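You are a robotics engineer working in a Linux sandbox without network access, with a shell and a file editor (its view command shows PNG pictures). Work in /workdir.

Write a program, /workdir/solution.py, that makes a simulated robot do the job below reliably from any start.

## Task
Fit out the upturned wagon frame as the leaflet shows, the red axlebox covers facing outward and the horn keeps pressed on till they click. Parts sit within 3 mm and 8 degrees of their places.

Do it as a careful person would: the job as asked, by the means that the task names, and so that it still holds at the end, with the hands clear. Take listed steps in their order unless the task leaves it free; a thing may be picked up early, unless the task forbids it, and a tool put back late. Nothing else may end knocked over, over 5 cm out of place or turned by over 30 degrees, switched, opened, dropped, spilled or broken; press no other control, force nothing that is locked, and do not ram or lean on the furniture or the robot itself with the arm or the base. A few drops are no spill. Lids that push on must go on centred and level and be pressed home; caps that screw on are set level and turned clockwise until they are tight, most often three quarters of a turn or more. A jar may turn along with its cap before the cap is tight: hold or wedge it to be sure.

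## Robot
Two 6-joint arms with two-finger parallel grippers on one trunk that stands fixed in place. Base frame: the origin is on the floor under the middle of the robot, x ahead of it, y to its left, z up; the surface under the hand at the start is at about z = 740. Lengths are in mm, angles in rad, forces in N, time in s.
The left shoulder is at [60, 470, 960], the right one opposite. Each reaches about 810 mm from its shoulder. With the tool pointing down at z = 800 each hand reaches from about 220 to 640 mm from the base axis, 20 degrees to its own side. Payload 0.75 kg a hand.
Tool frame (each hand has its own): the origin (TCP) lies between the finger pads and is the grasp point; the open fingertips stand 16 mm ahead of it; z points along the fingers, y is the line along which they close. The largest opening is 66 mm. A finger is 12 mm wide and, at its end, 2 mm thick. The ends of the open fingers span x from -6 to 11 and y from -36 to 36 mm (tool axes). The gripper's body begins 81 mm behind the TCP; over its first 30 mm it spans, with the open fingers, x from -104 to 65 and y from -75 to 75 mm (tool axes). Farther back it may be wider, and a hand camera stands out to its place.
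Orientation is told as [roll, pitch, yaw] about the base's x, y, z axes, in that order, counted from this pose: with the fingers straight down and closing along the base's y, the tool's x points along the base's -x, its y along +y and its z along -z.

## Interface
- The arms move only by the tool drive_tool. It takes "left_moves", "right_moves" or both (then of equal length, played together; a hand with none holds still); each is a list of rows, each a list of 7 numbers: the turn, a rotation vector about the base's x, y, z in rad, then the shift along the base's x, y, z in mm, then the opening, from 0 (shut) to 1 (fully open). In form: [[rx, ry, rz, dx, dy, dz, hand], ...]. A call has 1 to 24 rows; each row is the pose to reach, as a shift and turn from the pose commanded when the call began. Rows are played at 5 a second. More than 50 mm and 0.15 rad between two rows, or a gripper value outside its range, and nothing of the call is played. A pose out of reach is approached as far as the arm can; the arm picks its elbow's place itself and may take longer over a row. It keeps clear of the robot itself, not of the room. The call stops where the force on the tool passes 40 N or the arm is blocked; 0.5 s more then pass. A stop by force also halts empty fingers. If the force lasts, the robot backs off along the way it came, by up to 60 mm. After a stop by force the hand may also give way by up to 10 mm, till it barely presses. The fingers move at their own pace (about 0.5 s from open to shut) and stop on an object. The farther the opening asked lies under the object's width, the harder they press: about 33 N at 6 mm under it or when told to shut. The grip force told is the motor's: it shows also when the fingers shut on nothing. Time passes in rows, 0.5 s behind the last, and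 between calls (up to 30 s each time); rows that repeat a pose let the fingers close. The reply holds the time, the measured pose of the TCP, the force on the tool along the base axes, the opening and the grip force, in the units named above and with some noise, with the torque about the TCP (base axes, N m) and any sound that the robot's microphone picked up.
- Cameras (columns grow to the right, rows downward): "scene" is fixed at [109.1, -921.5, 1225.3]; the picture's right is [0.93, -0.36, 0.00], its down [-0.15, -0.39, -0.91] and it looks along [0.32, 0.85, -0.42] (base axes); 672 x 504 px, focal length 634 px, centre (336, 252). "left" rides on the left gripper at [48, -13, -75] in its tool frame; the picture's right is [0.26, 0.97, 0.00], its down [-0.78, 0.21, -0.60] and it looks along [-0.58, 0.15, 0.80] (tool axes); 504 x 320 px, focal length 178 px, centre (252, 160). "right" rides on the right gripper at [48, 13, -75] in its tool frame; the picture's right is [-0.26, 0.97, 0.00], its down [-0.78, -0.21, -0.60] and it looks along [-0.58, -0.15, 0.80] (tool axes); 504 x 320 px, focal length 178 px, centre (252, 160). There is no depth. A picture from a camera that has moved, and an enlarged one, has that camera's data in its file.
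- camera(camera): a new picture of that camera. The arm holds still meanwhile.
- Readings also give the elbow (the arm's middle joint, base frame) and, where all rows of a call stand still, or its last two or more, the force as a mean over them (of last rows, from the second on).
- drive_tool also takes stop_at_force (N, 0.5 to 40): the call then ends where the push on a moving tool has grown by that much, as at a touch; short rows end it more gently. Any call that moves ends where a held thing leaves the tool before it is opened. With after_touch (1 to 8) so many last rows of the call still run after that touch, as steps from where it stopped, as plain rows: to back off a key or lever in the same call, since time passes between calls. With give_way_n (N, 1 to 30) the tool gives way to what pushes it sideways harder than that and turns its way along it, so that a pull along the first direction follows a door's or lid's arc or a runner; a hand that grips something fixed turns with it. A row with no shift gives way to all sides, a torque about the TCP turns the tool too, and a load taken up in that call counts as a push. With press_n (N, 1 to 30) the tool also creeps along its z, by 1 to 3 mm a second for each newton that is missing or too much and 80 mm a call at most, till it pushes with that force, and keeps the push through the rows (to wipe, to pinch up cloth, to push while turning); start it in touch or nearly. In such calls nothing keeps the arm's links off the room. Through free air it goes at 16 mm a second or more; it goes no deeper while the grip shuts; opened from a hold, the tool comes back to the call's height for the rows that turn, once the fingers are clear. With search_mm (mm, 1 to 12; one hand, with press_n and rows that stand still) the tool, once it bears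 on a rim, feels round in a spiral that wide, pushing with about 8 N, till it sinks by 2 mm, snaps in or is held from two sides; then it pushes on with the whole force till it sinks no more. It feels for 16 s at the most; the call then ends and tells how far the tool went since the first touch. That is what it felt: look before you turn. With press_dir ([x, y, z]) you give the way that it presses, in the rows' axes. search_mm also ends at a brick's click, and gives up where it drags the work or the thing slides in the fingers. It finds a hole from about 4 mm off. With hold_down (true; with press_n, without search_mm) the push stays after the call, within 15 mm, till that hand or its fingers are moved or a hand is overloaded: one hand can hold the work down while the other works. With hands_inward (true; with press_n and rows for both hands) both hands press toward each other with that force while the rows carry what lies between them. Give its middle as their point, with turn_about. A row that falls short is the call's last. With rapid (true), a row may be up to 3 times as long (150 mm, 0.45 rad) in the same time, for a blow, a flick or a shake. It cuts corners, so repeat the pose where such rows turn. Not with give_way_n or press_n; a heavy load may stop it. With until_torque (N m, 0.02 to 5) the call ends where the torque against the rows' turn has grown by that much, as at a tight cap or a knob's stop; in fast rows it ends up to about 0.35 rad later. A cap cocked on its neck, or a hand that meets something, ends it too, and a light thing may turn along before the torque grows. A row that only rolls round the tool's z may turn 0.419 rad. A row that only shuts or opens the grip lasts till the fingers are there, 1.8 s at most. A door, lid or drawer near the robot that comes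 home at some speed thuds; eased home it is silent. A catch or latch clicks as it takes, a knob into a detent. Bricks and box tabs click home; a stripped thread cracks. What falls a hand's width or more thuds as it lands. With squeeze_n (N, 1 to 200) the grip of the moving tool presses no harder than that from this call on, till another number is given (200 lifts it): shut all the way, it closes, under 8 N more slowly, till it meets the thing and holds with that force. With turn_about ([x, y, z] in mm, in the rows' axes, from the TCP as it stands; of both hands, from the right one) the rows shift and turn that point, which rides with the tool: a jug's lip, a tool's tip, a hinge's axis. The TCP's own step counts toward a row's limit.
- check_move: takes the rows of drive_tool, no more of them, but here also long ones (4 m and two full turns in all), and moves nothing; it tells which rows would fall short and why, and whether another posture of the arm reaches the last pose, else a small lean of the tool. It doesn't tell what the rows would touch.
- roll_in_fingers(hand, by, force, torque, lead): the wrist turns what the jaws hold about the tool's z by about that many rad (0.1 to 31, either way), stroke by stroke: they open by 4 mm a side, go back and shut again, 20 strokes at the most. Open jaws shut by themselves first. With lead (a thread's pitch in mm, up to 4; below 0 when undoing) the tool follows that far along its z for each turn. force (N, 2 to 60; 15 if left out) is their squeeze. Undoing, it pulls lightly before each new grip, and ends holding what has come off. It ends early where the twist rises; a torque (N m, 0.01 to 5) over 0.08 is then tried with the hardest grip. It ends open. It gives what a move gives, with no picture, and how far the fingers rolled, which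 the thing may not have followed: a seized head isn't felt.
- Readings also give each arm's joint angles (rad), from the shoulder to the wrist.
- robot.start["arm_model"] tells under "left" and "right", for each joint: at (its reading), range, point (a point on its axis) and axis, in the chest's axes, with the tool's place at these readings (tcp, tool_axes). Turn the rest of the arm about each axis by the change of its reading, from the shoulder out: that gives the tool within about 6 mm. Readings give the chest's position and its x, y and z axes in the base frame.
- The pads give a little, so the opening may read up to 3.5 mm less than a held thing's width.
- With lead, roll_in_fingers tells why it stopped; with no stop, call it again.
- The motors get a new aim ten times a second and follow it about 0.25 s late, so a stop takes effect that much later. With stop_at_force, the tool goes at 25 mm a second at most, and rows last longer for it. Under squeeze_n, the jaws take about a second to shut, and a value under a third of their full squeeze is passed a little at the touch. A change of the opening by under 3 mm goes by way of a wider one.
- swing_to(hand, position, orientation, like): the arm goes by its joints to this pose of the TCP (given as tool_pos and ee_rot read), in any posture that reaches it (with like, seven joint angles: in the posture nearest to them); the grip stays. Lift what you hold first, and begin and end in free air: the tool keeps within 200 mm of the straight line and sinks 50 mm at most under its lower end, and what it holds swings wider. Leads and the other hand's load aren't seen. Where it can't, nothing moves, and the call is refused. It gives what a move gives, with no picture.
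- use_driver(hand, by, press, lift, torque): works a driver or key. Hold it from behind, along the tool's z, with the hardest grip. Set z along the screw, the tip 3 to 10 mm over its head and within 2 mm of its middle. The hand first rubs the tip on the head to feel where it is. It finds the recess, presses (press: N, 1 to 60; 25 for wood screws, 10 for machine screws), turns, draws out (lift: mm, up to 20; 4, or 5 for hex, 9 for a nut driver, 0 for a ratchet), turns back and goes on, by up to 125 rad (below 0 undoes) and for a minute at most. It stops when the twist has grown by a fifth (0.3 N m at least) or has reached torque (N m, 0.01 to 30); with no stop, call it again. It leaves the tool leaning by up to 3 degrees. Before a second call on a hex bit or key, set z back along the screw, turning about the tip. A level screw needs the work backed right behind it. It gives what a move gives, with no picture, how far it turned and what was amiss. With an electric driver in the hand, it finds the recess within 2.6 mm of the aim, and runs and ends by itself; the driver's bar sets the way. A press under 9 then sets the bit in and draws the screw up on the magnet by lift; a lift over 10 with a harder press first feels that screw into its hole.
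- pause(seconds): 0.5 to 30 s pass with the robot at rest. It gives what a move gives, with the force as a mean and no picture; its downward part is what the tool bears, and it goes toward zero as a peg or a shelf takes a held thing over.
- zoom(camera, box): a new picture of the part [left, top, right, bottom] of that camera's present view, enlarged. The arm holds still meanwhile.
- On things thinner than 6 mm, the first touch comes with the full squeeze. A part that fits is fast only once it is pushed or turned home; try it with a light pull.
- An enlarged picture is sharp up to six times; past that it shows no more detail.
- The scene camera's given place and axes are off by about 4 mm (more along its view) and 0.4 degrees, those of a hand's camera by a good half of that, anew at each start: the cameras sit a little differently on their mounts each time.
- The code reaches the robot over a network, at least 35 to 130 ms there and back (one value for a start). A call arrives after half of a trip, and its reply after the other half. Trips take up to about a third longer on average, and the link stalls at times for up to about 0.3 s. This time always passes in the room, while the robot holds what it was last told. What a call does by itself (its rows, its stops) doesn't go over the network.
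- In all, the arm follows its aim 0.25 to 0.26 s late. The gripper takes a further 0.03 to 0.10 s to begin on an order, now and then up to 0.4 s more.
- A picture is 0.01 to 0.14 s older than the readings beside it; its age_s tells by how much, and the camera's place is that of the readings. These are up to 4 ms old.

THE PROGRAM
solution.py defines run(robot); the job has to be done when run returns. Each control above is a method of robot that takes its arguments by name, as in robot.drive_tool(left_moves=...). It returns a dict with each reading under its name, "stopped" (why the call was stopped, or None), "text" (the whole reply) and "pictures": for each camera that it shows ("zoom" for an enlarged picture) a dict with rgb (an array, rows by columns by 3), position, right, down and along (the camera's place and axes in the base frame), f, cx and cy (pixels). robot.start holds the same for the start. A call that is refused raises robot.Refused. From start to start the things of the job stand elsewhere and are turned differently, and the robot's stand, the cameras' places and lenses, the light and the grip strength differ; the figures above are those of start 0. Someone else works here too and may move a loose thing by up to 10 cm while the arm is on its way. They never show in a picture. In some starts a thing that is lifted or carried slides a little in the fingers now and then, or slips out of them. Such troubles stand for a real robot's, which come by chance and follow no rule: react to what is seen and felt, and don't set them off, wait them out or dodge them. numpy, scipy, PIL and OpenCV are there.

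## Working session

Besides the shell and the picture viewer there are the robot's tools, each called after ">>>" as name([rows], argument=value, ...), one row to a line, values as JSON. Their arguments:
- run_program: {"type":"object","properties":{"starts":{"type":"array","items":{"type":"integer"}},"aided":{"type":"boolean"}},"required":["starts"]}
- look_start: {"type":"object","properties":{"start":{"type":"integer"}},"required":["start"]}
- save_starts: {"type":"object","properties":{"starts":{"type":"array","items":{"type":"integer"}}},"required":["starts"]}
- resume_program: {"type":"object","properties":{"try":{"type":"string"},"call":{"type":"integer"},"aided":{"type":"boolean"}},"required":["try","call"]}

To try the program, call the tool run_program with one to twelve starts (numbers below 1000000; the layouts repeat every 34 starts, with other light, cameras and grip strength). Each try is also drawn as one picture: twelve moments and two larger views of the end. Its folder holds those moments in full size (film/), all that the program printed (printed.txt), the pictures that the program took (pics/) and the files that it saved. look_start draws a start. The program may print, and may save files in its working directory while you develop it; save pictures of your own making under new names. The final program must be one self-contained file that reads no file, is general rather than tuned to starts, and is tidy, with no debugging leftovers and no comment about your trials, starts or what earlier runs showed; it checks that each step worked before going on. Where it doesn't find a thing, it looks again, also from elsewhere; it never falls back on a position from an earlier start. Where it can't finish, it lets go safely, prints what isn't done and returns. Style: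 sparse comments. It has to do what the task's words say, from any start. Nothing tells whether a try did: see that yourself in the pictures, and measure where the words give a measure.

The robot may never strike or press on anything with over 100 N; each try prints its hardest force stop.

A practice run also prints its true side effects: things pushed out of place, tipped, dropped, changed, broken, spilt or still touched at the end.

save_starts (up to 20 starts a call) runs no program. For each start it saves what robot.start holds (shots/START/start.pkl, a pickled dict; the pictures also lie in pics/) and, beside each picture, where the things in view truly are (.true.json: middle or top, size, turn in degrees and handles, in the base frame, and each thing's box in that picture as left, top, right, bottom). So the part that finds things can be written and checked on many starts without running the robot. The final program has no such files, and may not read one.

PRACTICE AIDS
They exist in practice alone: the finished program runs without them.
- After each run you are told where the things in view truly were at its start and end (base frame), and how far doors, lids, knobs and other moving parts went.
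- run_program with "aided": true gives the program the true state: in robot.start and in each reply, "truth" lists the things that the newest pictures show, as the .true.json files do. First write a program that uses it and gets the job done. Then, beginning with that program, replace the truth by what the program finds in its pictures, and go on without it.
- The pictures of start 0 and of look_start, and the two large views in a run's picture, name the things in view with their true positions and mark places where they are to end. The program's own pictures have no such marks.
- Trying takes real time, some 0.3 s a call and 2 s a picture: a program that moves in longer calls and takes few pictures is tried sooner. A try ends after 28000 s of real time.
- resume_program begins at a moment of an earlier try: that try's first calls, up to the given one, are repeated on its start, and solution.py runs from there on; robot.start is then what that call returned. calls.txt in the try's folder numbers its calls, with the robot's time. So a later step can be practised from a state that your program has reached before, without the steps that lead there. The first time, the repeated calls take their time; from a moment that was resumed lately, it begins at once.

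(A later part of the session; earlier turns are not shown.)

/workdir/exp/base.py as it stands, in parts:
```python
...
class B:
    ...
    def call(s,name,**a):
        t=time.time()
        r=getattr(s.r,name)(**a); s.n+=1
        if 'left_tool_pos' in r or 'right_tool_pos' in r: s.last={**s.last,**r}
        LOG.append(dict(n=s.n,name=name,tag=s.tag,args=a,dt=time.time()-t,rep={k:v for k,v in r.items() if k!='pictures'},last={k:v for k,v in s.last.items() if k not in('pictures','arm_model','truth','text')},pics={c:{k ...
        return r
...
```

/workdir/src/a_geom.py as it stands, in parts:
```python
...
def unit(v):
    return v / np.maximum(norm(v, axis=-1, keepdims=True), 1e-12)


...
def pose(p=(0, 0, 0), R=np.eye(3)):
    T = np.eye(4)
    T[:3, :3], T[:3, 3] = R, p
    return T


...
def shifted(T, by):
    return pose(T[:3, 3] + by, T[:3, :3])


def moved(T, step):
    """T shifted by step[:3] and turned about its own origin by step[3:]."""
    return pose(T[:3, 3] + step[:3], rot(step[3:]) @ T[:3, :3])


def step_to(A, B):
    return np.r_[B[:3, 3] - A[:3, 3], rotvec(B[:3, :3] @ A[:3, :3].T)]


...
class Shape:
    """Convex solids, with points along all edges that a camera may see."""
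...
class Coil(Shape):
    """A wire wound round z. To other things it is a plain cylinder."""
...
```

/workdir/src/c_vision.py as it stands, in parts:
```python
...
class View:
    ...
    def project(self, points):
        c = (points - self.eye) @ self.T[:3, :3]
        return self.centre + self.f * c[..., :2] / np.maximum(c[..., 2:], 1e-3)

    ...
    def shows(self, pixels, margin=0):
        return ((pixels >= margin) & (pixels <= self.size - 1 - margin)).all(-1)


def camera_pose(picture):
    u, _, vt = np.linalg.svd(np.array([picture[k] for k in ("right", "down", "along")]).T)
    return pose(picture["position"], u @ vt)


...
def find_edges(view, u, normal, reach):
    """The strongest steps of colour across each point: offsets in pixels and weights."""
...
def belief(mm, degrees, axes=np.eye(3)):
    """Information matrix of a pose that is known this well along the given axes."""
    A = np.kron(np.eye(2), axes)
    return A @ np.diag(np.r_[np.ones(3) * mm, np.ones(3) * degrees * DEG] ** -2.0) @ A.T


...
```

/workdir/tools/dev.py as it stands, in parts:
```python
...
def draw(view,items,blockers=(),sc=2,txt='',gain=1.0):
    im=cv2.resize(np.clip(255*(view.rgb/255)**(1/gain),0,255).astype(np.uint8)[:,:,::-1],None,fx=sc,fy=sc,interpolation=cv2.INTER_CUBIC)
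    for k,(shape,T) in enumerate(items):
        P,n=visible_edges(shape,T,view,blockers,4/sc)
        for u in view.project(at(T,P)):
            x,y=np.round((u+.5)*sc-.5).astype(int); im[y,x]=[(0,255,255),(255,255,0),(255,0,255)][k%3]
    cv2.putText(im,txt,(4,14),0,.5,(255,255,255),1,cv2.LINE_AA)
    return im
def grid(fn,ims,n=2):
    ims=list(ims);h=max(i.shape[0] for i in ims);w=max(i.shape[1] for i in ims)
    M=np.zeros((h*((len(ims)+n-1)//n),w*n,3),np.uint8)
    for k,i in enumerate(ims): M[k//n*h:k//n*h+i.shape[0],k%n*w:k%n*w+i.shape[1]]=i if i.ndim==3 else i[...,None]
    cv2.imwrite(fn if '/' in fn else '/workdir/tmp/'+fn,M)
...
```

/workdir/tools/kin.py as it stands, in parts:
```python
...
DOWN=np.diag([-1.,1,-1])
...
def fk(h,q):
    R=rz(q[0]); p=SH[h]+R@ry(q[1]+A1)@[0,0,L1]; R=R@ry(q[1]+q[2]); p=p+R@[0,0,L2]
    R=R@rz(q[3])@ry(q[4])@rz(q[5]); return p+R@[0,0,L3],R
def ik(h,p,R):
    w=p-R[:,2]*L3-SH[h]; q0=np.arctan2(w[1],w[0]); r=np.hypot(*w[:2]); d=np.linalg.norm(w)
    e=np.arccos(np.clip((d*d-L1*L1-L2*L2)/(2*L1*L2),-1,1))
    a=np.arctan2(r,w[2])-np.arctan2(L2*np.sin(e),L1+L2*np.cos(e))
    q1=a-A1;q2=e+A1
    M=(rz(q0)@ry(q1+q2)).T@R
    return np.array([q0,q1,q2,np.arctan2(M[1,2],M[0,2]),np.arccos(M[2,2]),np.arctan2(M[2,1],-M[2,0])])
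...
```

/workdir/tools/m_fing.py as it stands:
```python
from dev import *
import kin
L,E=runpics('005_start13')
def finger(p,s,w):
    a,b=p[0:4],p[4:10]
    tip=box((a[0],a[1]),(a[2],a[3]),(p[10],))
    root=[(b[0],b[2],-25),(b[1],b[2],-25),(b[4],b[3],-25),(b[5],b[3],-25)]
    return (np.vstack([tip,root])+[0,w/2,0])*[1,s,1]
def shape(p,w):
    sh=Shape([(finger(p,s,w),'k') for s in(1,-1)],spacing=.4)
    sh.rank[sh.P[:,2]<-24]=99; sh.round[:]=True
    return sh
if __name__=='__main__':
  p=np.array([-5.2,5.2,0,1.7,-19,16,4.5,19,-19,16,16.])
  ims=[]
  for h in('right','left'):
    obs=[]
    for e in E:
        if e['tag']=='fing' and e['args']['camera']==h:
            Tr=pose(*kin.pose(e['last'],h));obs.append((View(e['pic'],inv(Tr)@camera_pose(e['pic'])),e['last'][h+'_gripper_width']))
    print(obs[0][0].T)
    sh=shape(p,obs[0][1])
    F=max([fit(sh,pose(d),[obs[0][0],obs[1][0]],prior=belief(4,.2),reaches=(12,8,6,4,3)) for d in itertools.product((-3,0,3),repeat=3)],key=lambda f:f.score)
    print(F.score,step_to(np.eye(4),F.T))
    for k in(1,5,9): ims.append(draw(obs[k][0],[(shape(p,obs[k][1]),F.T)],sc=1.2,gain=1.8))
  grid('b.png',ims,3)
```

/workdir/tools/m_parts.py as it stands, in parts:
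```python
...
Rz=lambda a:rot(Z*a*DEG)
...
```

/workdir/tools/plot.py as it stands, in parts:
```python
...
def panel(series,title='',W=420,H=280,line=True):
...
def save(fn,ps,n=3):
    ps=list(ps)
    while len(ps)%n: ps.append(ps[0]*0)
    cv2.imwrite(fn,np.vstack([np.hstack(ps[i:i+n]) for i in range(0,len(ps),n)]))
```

View /workdir/tmp/a.png

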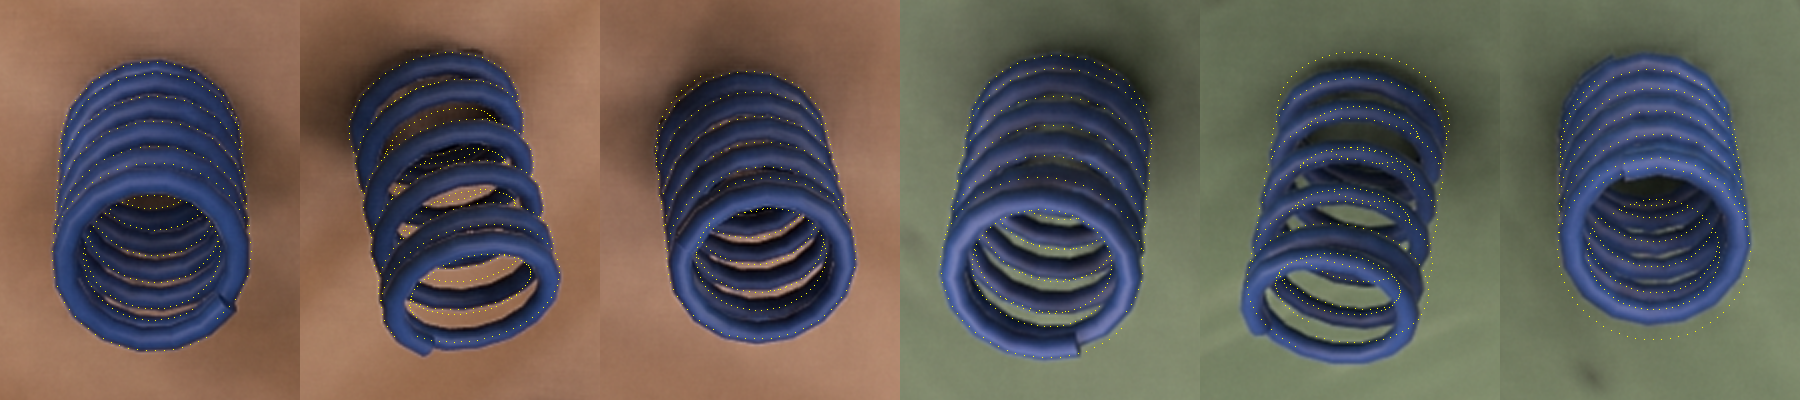

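View /workdir/tmp/b.png

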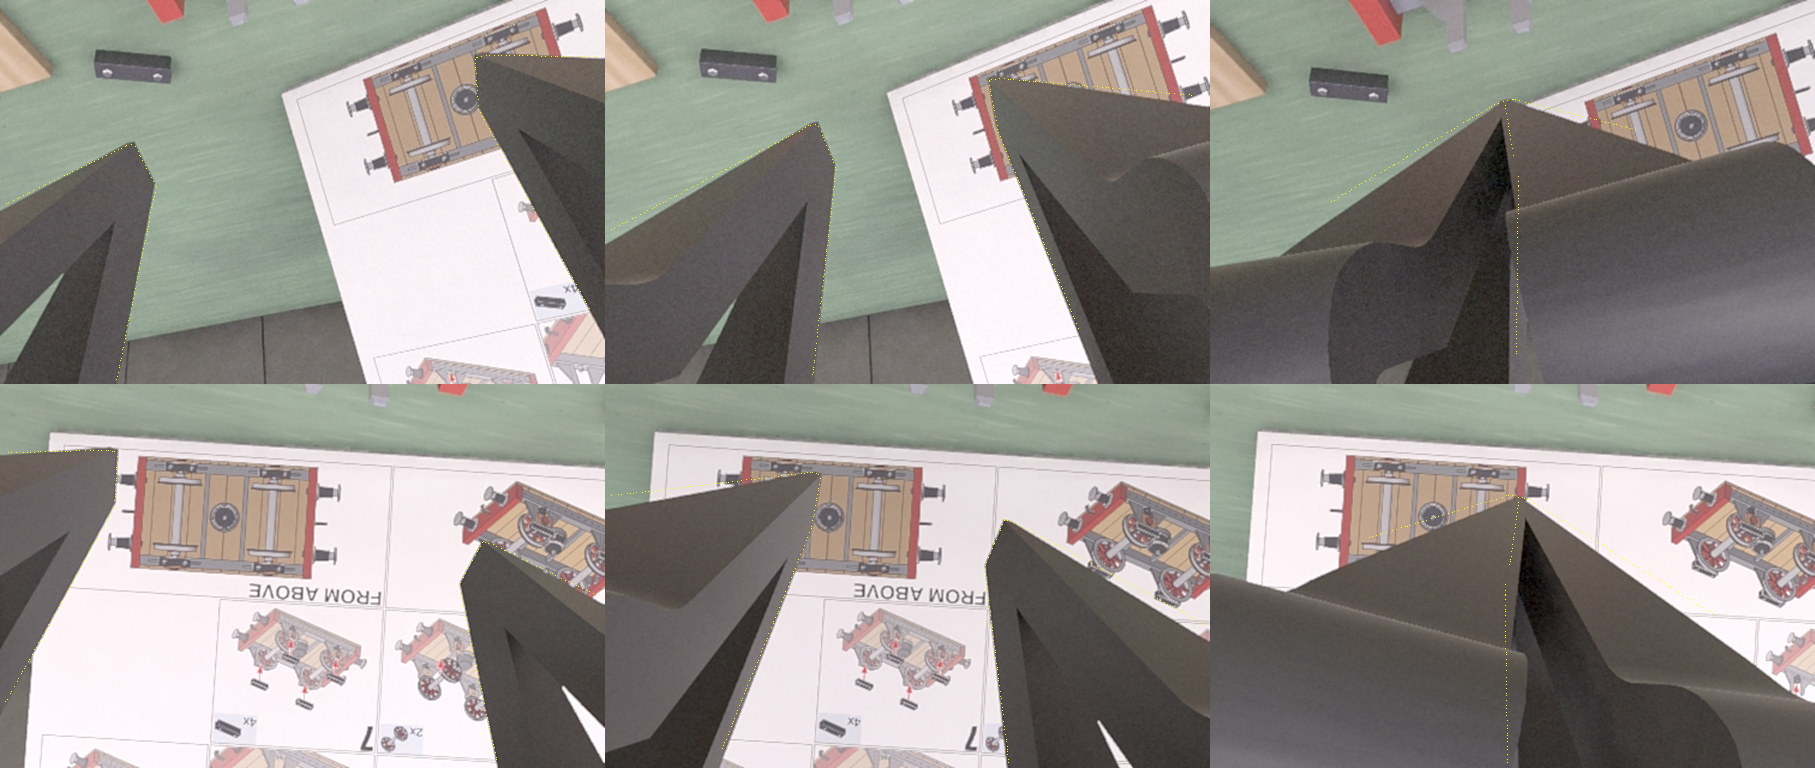

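```bash
cd /workdir/tools; cat > m3.py <<'E'
from m_parts import *
D=[]
for k,(V,P,yaw) in enumerate((([e['v'] for e in E[13:16]],(509,-285,750),6),([e['v'] for e in E[16:19]],(340,40,740),-103))):
    for v in V:
        c=v.smooth;b=np.clip((c[...,2]-c[...,1]+8)/25,0,1);m=b>.5
        band=cv2.dilate(m.astype(np.uint8),np.ones((13,13)))>0
        y,x=np.nonzero(band);s=np.random.default_rng(0).permutation(len(x))[:2500];y,x=y[s],x[s]
        D.append((k,v,unit(v.rays(np.c_[x,y])),b[y,x],pose(np.array(P)+[-9.7,1.2,0]+[(.85,.1,.2),(-1.35,-1.1,-.3)][k],Rz(yaw))))
mk=lambda p:Coil(p[0],p[1],[p[9],*p[2:5]],p[5:9])
def place(x,i): return shifted(D[i][4],x[10+3*D[i][0]:13+3*D[i][0]]+x[16+3*i:19+3*i])
def res(x,s):
    line=mk(x).line;r=[]
    for i,(k,v,rays,b,T) in enumerate(D):
        w=at(place(x,i),line)-v.eye;d=np.sqrt(np.maximum(((w**2).sum(1)-(rays@w.T)**2).min(1),0))-x[1]
        r.append(1/(1+np.exp(np.clip(d/s,-30,30)))-b)
    return np.r_[np.concatenate(r),x[16:]*5,(x[5]+x[8]-18)*20]
best=None
for ph in(0,.25,.5,.75):
    x=np.r_[5,.8,1+ph,5+ph,6+ph,.8,2.4,15.6,17.2,ph,np.zeros(24)]
    for s in(.25,.09): o=least_squares(res,x,args=(s,),diff_step=None,max_nfev=10);x=o.x
    print(o.cost,x[:16])
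    if best is None or o.cost<best.cost:best=o
x=best.x
grid('a.png',[draw(D[i][1],[(mk(x),place(x,i))],sc=2)[max(0,int(u[1]*2)-200):int(u[1]*2)+200,int(u[0]*2)-150:int(u[0]*2)+150] for i in range(6) for u in [D[i][1].project(at(place(x,i),[0,0,9]))]],6)
E
python3 m3.py
cat > m4.py <<'E'
from m_fing import *
def mkall(par):
    g=type('o',(),par);S=[]
    for s in(1,-1):
        P=[(g.a0,0,16),(g.a1,0,16),(g.a0,g.t,16),(g.a2,g.t,16),(g.b0,g.yi,-25),(g.b1,g.yi,-25),(g.b0,g.yo,-25),(g.b2,g.yo,-25)]
        S.append(((np.array(P)+[0,33,0])*[1,s,1],'k'))
    return S
par=dict(a0=-5.2,a1=5.2,a2=5.,t=1.7,b0=-19,b1=16,b2=14.5,yi=4.5,yo=19)
keys=list(par);obs=[]
for j,(h,d) in enumerate((('right',(2.6,.4,.7)),('left',(3.1,-2,-5)))):
    for e in E:
        if e['tag']=='fing' and e['args']['camera']==h and e['name']=='zoom' and e['last'][h+'_gripper_width']>5:
            Tr=pose(*kin.pose(e['last'],h));obs.append((j,View(e['pic'],inv(Tr)@camera_pose(e['pic'])),e['last'][h+'_gripper_width']))
    M=[o[1].T for o in obs if o[0]==j];Mm=moved(M[0],np.mean([step_to(M[0],m) for m in M],0));print(h,np.std([step_to(M[0],m) for m in M],0)*[1,1,1,57,57,57])
    for o in obs:
        if o[0]==j:o[1].T=Mm
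x=np.r_[list(par.values()),2.6,.4,.7,0,0,0,3.1,-2,-5,0,0,0];x0=x.copy()
G=[e for e in E if e['tag']=='grip'][1::2]
sh=Shape(mkall(par));sh.rank[sh.P[:,2]<-24]=99;sh.round[:]=True
for j,e in enumerate(G):
    Tr=pose(*kin.pose(e['last'],'right'));v=View(e['pic'],inv(Tr)@camera_pose(e['pic']))
    F=max([fit(sh,pose(v.T[:3,:2]@d),[v],prior=belief(3,2),reaches=(16,12,8,6,4,3)) for d in itertools.product((-8,-4,0,4,8),repeat=2)],key=lambda f:f.score)
    if F.score>.4: v.T=inv(F.T)@v.T;obs.append((obs[-1][0]+1,v,66.));x=np.r_[x,np.zeros(6)];x0=np.r_[x0,np.zeros(6)]
EDG=[(0,1),(1,3),(2,3),(0,2),(0,4),(1,5),(2,6),(3,7)]
def verts(x,j,w,s):
    P=mkall(dict(zip(keys,x)))[s][0]+[0,(w/2-33)*(1-2*s),0];d=x[9+6*j:15+6*j]
    return at(pose(d[:3],rot(d[3:]*DEG)),P)
for reach in(8,6,4,3,2,2):
    M=[]
    for j,v,w in obs:
        for s in(0,1):
            U=v.project(verts(x,j,w,s));hull=ConvexHull(U);other=ConvexHull(v.project(verts(x,j,w,1-s)))
            for a,b in EDG:
                t=np.linspace(.03,.8 if b>3 else .97,int(norm(U[a]-U[b])/4)+2)[:,None];u=U[a]*(1-t)+U[b]*t
                ok=v.shows(u,5)&((u@hull.equations[:,:2].T+hull.equations[:,2]).max(1)>-.01)&((u@other.equations[:,:2].T+other.equations[:,2]).max(1)>1)
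                if ok.sum()<2:continue
                u=u[ok];n=np.tile(unit(U[a]-U[b])@[[0,1],[-1,0]],(len(u),1));off,wt=find_edges(v,u,n,reach);k=wt[:,0]>.4
                M.append((j,v,w,s,a,b,(u+n*off[:,:1])[k]))
    def res(x):
        r=[]
        for j,v,w,s,a,b,q in M:
            U=v.project(verts(x,j,w,s));r.append((q-U[a])@(unit(U[a]-U[b])@[[0,1],[-1,0]]))
        return np.r_[np.concatenate(r),(x-x0)[9:]*np.r_[np.tile([.1,.1,.1,4,4,4],2),np.full(len(x)-21,.3)]]
    o=least_squares(res,x,loss='soft_l1',f_scale=.5);x=o.x
print(dict(zip(keys,x[:9].round(2).tolist())),x[9:21],np.median(abs(o.fun)),len(obs))
E
python3 m4.py
```

```text
102.79733788994915 [ 5.14  0.77  0.99  5.02  6.    0.77  1.71 16.48 17.23 -0.    0.03  0.2   0.52  0.04 -0.44  0.46]
567.8108849834674 [  5.04   0.89   1.07  14.53   6.29 -41.96 -39.65  -1.54  59.96   0.21   0.07   0.11  42.84  -0.03  -0.42  42.93]
207.29335774451272 [ 5.11  0.81  1.95  5.99  6.52  1.36  1.34 16.61 16.64  0.49  0.02  0.2   0.57  0.07 -0.4   0.52]
162.281011276317 [ 5.13  0.79  1.94  6.    6.75  1.15  1.34 16.44 16.85  0.76  0.02  0.23  0.62  0.08 -0.42  0.57]
right [0.17 0.07 0.18 0.03 0.03 0.01]
left [0.17 0.18 0.03 0.03 0.02 0.02]
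{'a0': -2.77, 'a1': 7.27, 'a2': 7.31, 't': 1.46, 'b0': -17.69, 'b1': 15.1, 'b2': 15.23, 'yi': 4.18, 'yo': 20.22} [ 0.94  0.37  1.51  0.08 -0.22 -0.27  1.18 -1.8  -4.63  0.22 -0.29  0.29] 0.13232001563414517 15
```

View /workdir/tmp/a.png

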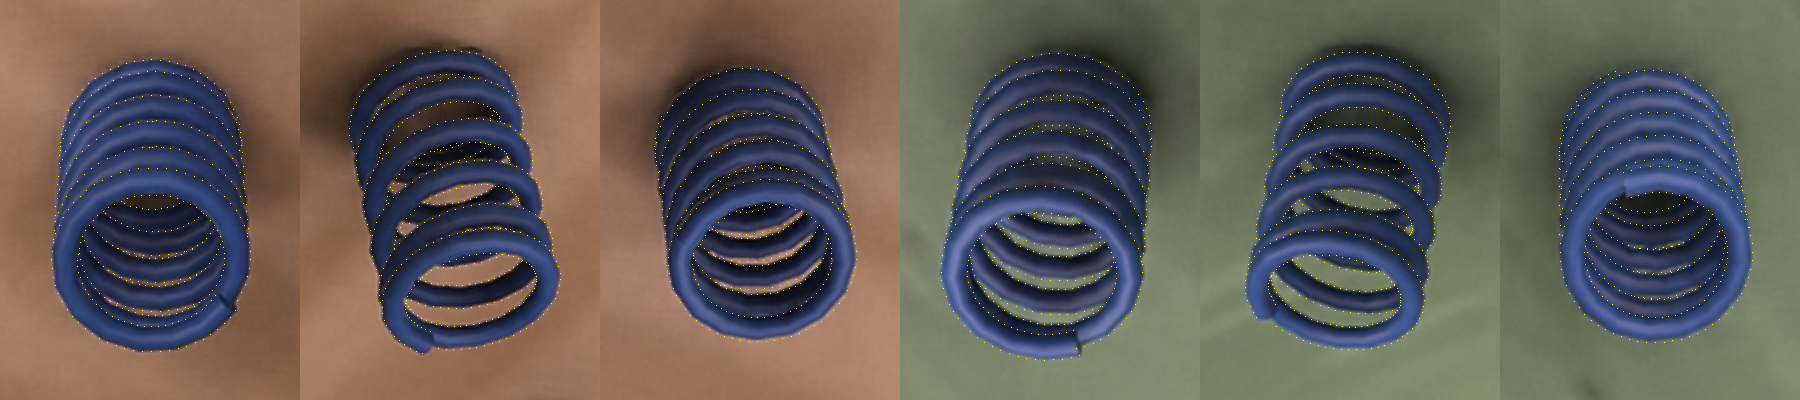

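```bash
cd /workdir; cat > exp/e4.py <<'E'
def main(b):
    P={'right':(400,-130,860),'left':(400,300,900)}
    qc={};q0={};D=[]
    for h in P:
        b.call('swing_to',hand=h,position=list(P[h]),orientation=[0,0,0]); qc[h]=ik(h,np.array(P[h],float),DOWN);q0[h]=qc[h].copy()
    def play(ds,tag):
        a={}
        for h in P:
            p,R=fk(h,qc[h]);rows=[]
            for d in ds:
                p2,R2=fk(h,q0[h]+d);rows.append([float(v) for v in(*Rot.from_matrix(R2@R.T).as_rotvec(),*(p2-p),1)])
            a[h+'_moves']=rows;qc[h]=q0[h]+ds[-1]
        r=b.call('drive_tool',**a)
        D.append(dict(tag=tag,ds=np.array(ds),t=r['time_s'],**{h:ik(h,*pose(r,h))-q0[h] for h in P},**{h+'_w':np.r_[r[h+'_ft_force'],r[h+'_ft_torque']] for h in P}))
    S=np.array([.5,1,-1,.5,.5,.5])*1e-3
    for i in range(4): play([0*S],'A')
    for v in [*range(8,65,8),64,64,64,64,*range(56,-65,-8),-64,-64,-64,-64,*range(-56,1,8)]: play([v*S],'A')
    rng=np.random.default_rng(0)
    for rep in(1,2):
        for i in range(6):
            c=rng.normal(size=6)*10*S
            play([c+a*S*(-1)**k for k,a in enumerate(np.linspace(45,6,10)) for _ in range(rep)]+[c],'B%d'%rep)
    c=0*S
    for i in range(50):
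        d=rng.uniform(-1,1,6)*55*S
        n=1+i%3
        play([d]*n+[c],'C%d'%n)
    pickle.dump((D,q0),open('D.pkl','wb'))
    t=b.last['time_s'];r=b.call('swing_to',hand='right',position=list(P['right']),orientation=[0,0,0]);print(r['time_s']-t)
    print(b.call('pause',seconds=.5)['time_s']-r['time_s'])
E
cat tools/kin.py exp/base.py exp/e4.py > solution.py
```

```text
(no output)
```

>>> run_program(starts=[1,6], aided=true)

```text
start 1: the program ran to its end; ended at 152 s after 110 calls; force stops 0; side effects: none; picture: runs/006_start1/film.png
truly, at the start (base frame, mm): wagon frame middle [535.0, 6.0, 774.0], turned -82.0 degrees; axle spring middle [637.0, -374.0, 749.0], turned 142.0 degrees; axlebox middle [588.0, -226.0, 760.0], turned 131.0 degrees; buffer middle [348.0, 338.0, 762.0], turned 3.0 degrees; axle spring middle [332.0, -100.0, 749.0], turned -84.0 degrees; axlebox middle [298.0, -181.0, 750.0], turned 177.0 degrees; buffer middle [353.0, 244.0, 762.0], turned 3.0 degrees; axle spring middle [383.0, -292.0, 759.0], turned -175.0 degrees; axlebox middle [672.0, -351.0, 750.0], turned -105.0 degrees; buffer middle [405.0, 356.0, 762.0], turned -177.0 degrees; axle spring middle [352.0, -31.0, 749.0], turned -13.0 degrees; axlebox middle [401.0, -67.0, 750.0], turned -62.0 degrees; buffer middle [410.0, 261.0, 762.0], turned -177.0 degrees; wheelset middle [532.0, 356.0, 781.0], turned -87.0 degrees; wheelset middle [537.0, 256.0, 781.0], turned -87.0 degrees; brake cylinder middle [565.0, -335.0, 771.0], turned -112.0 degrees
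truly, at the end (base frame, mm): wagon frame middle [535.0, 6.0, 774.0], turned -82.0 degrees; axle spring middle [637.0, -374.0, 749.0], turned 142.0 degrees; axlebox middle [588.0, -226.0, 760.0], turned 131.0 degrees; buffer middle [348.0, 338.0, 762.0], turned 3.0 degrees; axle spring middle [332.0, -100.0, 749.0], turned -84.0 degrees; axlebox middle [298.0, -181.0, 750.0], turned 177.0 degrees; buffer middle [353.0, 244.0, 762.0], turned 3.0 degrees; axle spring middle [383.0, -292.0, 759.0], turned -175.0 degrees; axlebox middle [672.0, -351.0, 750.0], turned -105.0 degrees; buffer middle [405.0, 356.0, 762.0], turned -177.0 degrees; axle spring middle [352.0, -31.0, 749.0], turned -13.0 degrees; axlebox middle [401.0, -67.0, 750.0], turned -62.0 degrees; buffer middle [410.0, 261.0, 762.0], turned -177.0 degrees; wheelset middle [532.0, 356.0, 781.0], turned -87.0 degrees; wheelset middle [537.0, 256.0, 781.0], turned -87.0 degrees; brake cylinder middle [565.0, -335.0, 771.0], turned -112.0 degrees
0.9000000000000057
1.0999999999999943

start 6: the program ran to its end; ended at 152 s after 110 calls; force stops 0; side effects: none; picture: runs/006_start6/film.png
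truly, at the start (base frame, mm): wagon frame middle [535.0, 34.0, 774.0], turned -85.0 degrees; axle spring middle [533.0, -348.0, 759.0], turned 12.0 degrees; axlebox middle [417.0, -398.0, 760.0], turned 79.0 degrees; buffer middle [342.0, 393.0, 762.0], turned 4.0 degrees; axle spring middle [613.0, -227.0, 759.0], turned 79.0 degrees; axlebox middle [464.0, -285.0, 760.0], turned -155.0 degrees; buffer middle [350.0, 299.0, 762.0], turned 4.0 degrees; axle spring middle [300.0, -85.0, 749.0], turned 135.0 degrees; axlebox middle [329.0, -127.0, 750.0], turned -122.0 degrees; buffer middle [399.0, 412.0, 762.0], turned -175.0 degrees; axle spring middle [392.0, -291.0, 759.0], turned -147.0 degrees; axlebox middle [399.0, -79.0, 750.0], turned 16.0 degrees; buffer middle [406.0, 318.0, 762.0], turned -175.0 degrees; wheelset middle [525.0, 416.0, 781.0], turned -86.0 degrees; wheelset middle [533.0, 316.0, 781.0], turned -86.0 degrees; brake cylinder middle [427.0, -196.0, 761.0], turned -166.0 degrees
truly, at the end (base frame, mm): wagon frame middle [535.0, 34.0, 774.0], turned -85.0 degrees; axle spring middle [533.0, -348.0, 759.0], turned 12.0 degrees; axlebox middle [417.0, -398.0, 760.0], turned 79.0 degrees; buffer middle [342.0, 393.0, 762.0], turned 4.0 degrees; axle spring middle [613.0, -227.0, 759.0], turned 79.0 degrees; axlebox middle [464.0, -285.0, 760.0], turned -155.0 degrees; buffer middle [350.0, 299.0, 762.0], turned 4.0 degrees; axle spring middle [300.0, -85.0, 749.0], turned 135.0 degrees; axlebox middle [329.0, -127.0, 750.0], turned -122.0 degrees; buffer middle [399.0, 412.0, 762.0], turned -175.0 degrees; axle spring middle [392.0, -291.0, 759.0], turned -147.0 degrees; axlebox middle [399.0, -79.0, 750.0], turned 16.0 degrees; buffer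 middle [406.0, 318.0, 762.0], turned -175.0 degrees; wheelset middle [525.0, 416.0, 781.0], turned -86.0 degrees; wheelset middle [533.0, 316.0, 781.0], turned -86.0 degrees; brake cylinder middle [427.0, -196.0, 761.0], turned -166.0 degrees
0.9000000000000057
1.0999999999999943
```

```bash
cd /workdir/tools; python3 - <<'E'
import pickle,plot,numpy as np
R=[pickle.load(open(f'../runs/006_start{s}/D.pkl','rb'))[0] for s in(1,6)]
ps=[]
for j in range(6):
    ps.append(plot.panel([([1e3*d['ds'][-1,j] for d in D if d['tag']=='A'],[1e3*(d['ds'][-1,j]-d[h][j]) for d in D if d['tag']=='A']) for D in R for h in('right','left')],'A lag vs cmd q%d'%j,W=320,H=260))
for j in range(6):
    ps.append(plot.panel([(np.arange(12),[1e3*(d['ds'][-1,j]-d[h][j]) for d in D if d['tag'][0]=='B']) for D in R for h in('right','left')],'B lag q%d'%j,W=320,H=260))
for n in'123':
  for j in range(6):
    ps.append(plot.panel([([1e3*(d['ds'][0,j]-p[h][j]) for p,d in zip(D,D[1:]) if d['tag']=='C'+n],[1e3*(d[h][j]-p[h][j]) for p,d in zip(D,D[1:]) if d['tag']=='C'+n]) for D in R for h in('right','left')],'C%s move vs push q%d'%(n,j),W=320,H=260,line=False))
plot.save('../tmp/a.png',ps,6)
E
```

```text
(no output)
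```

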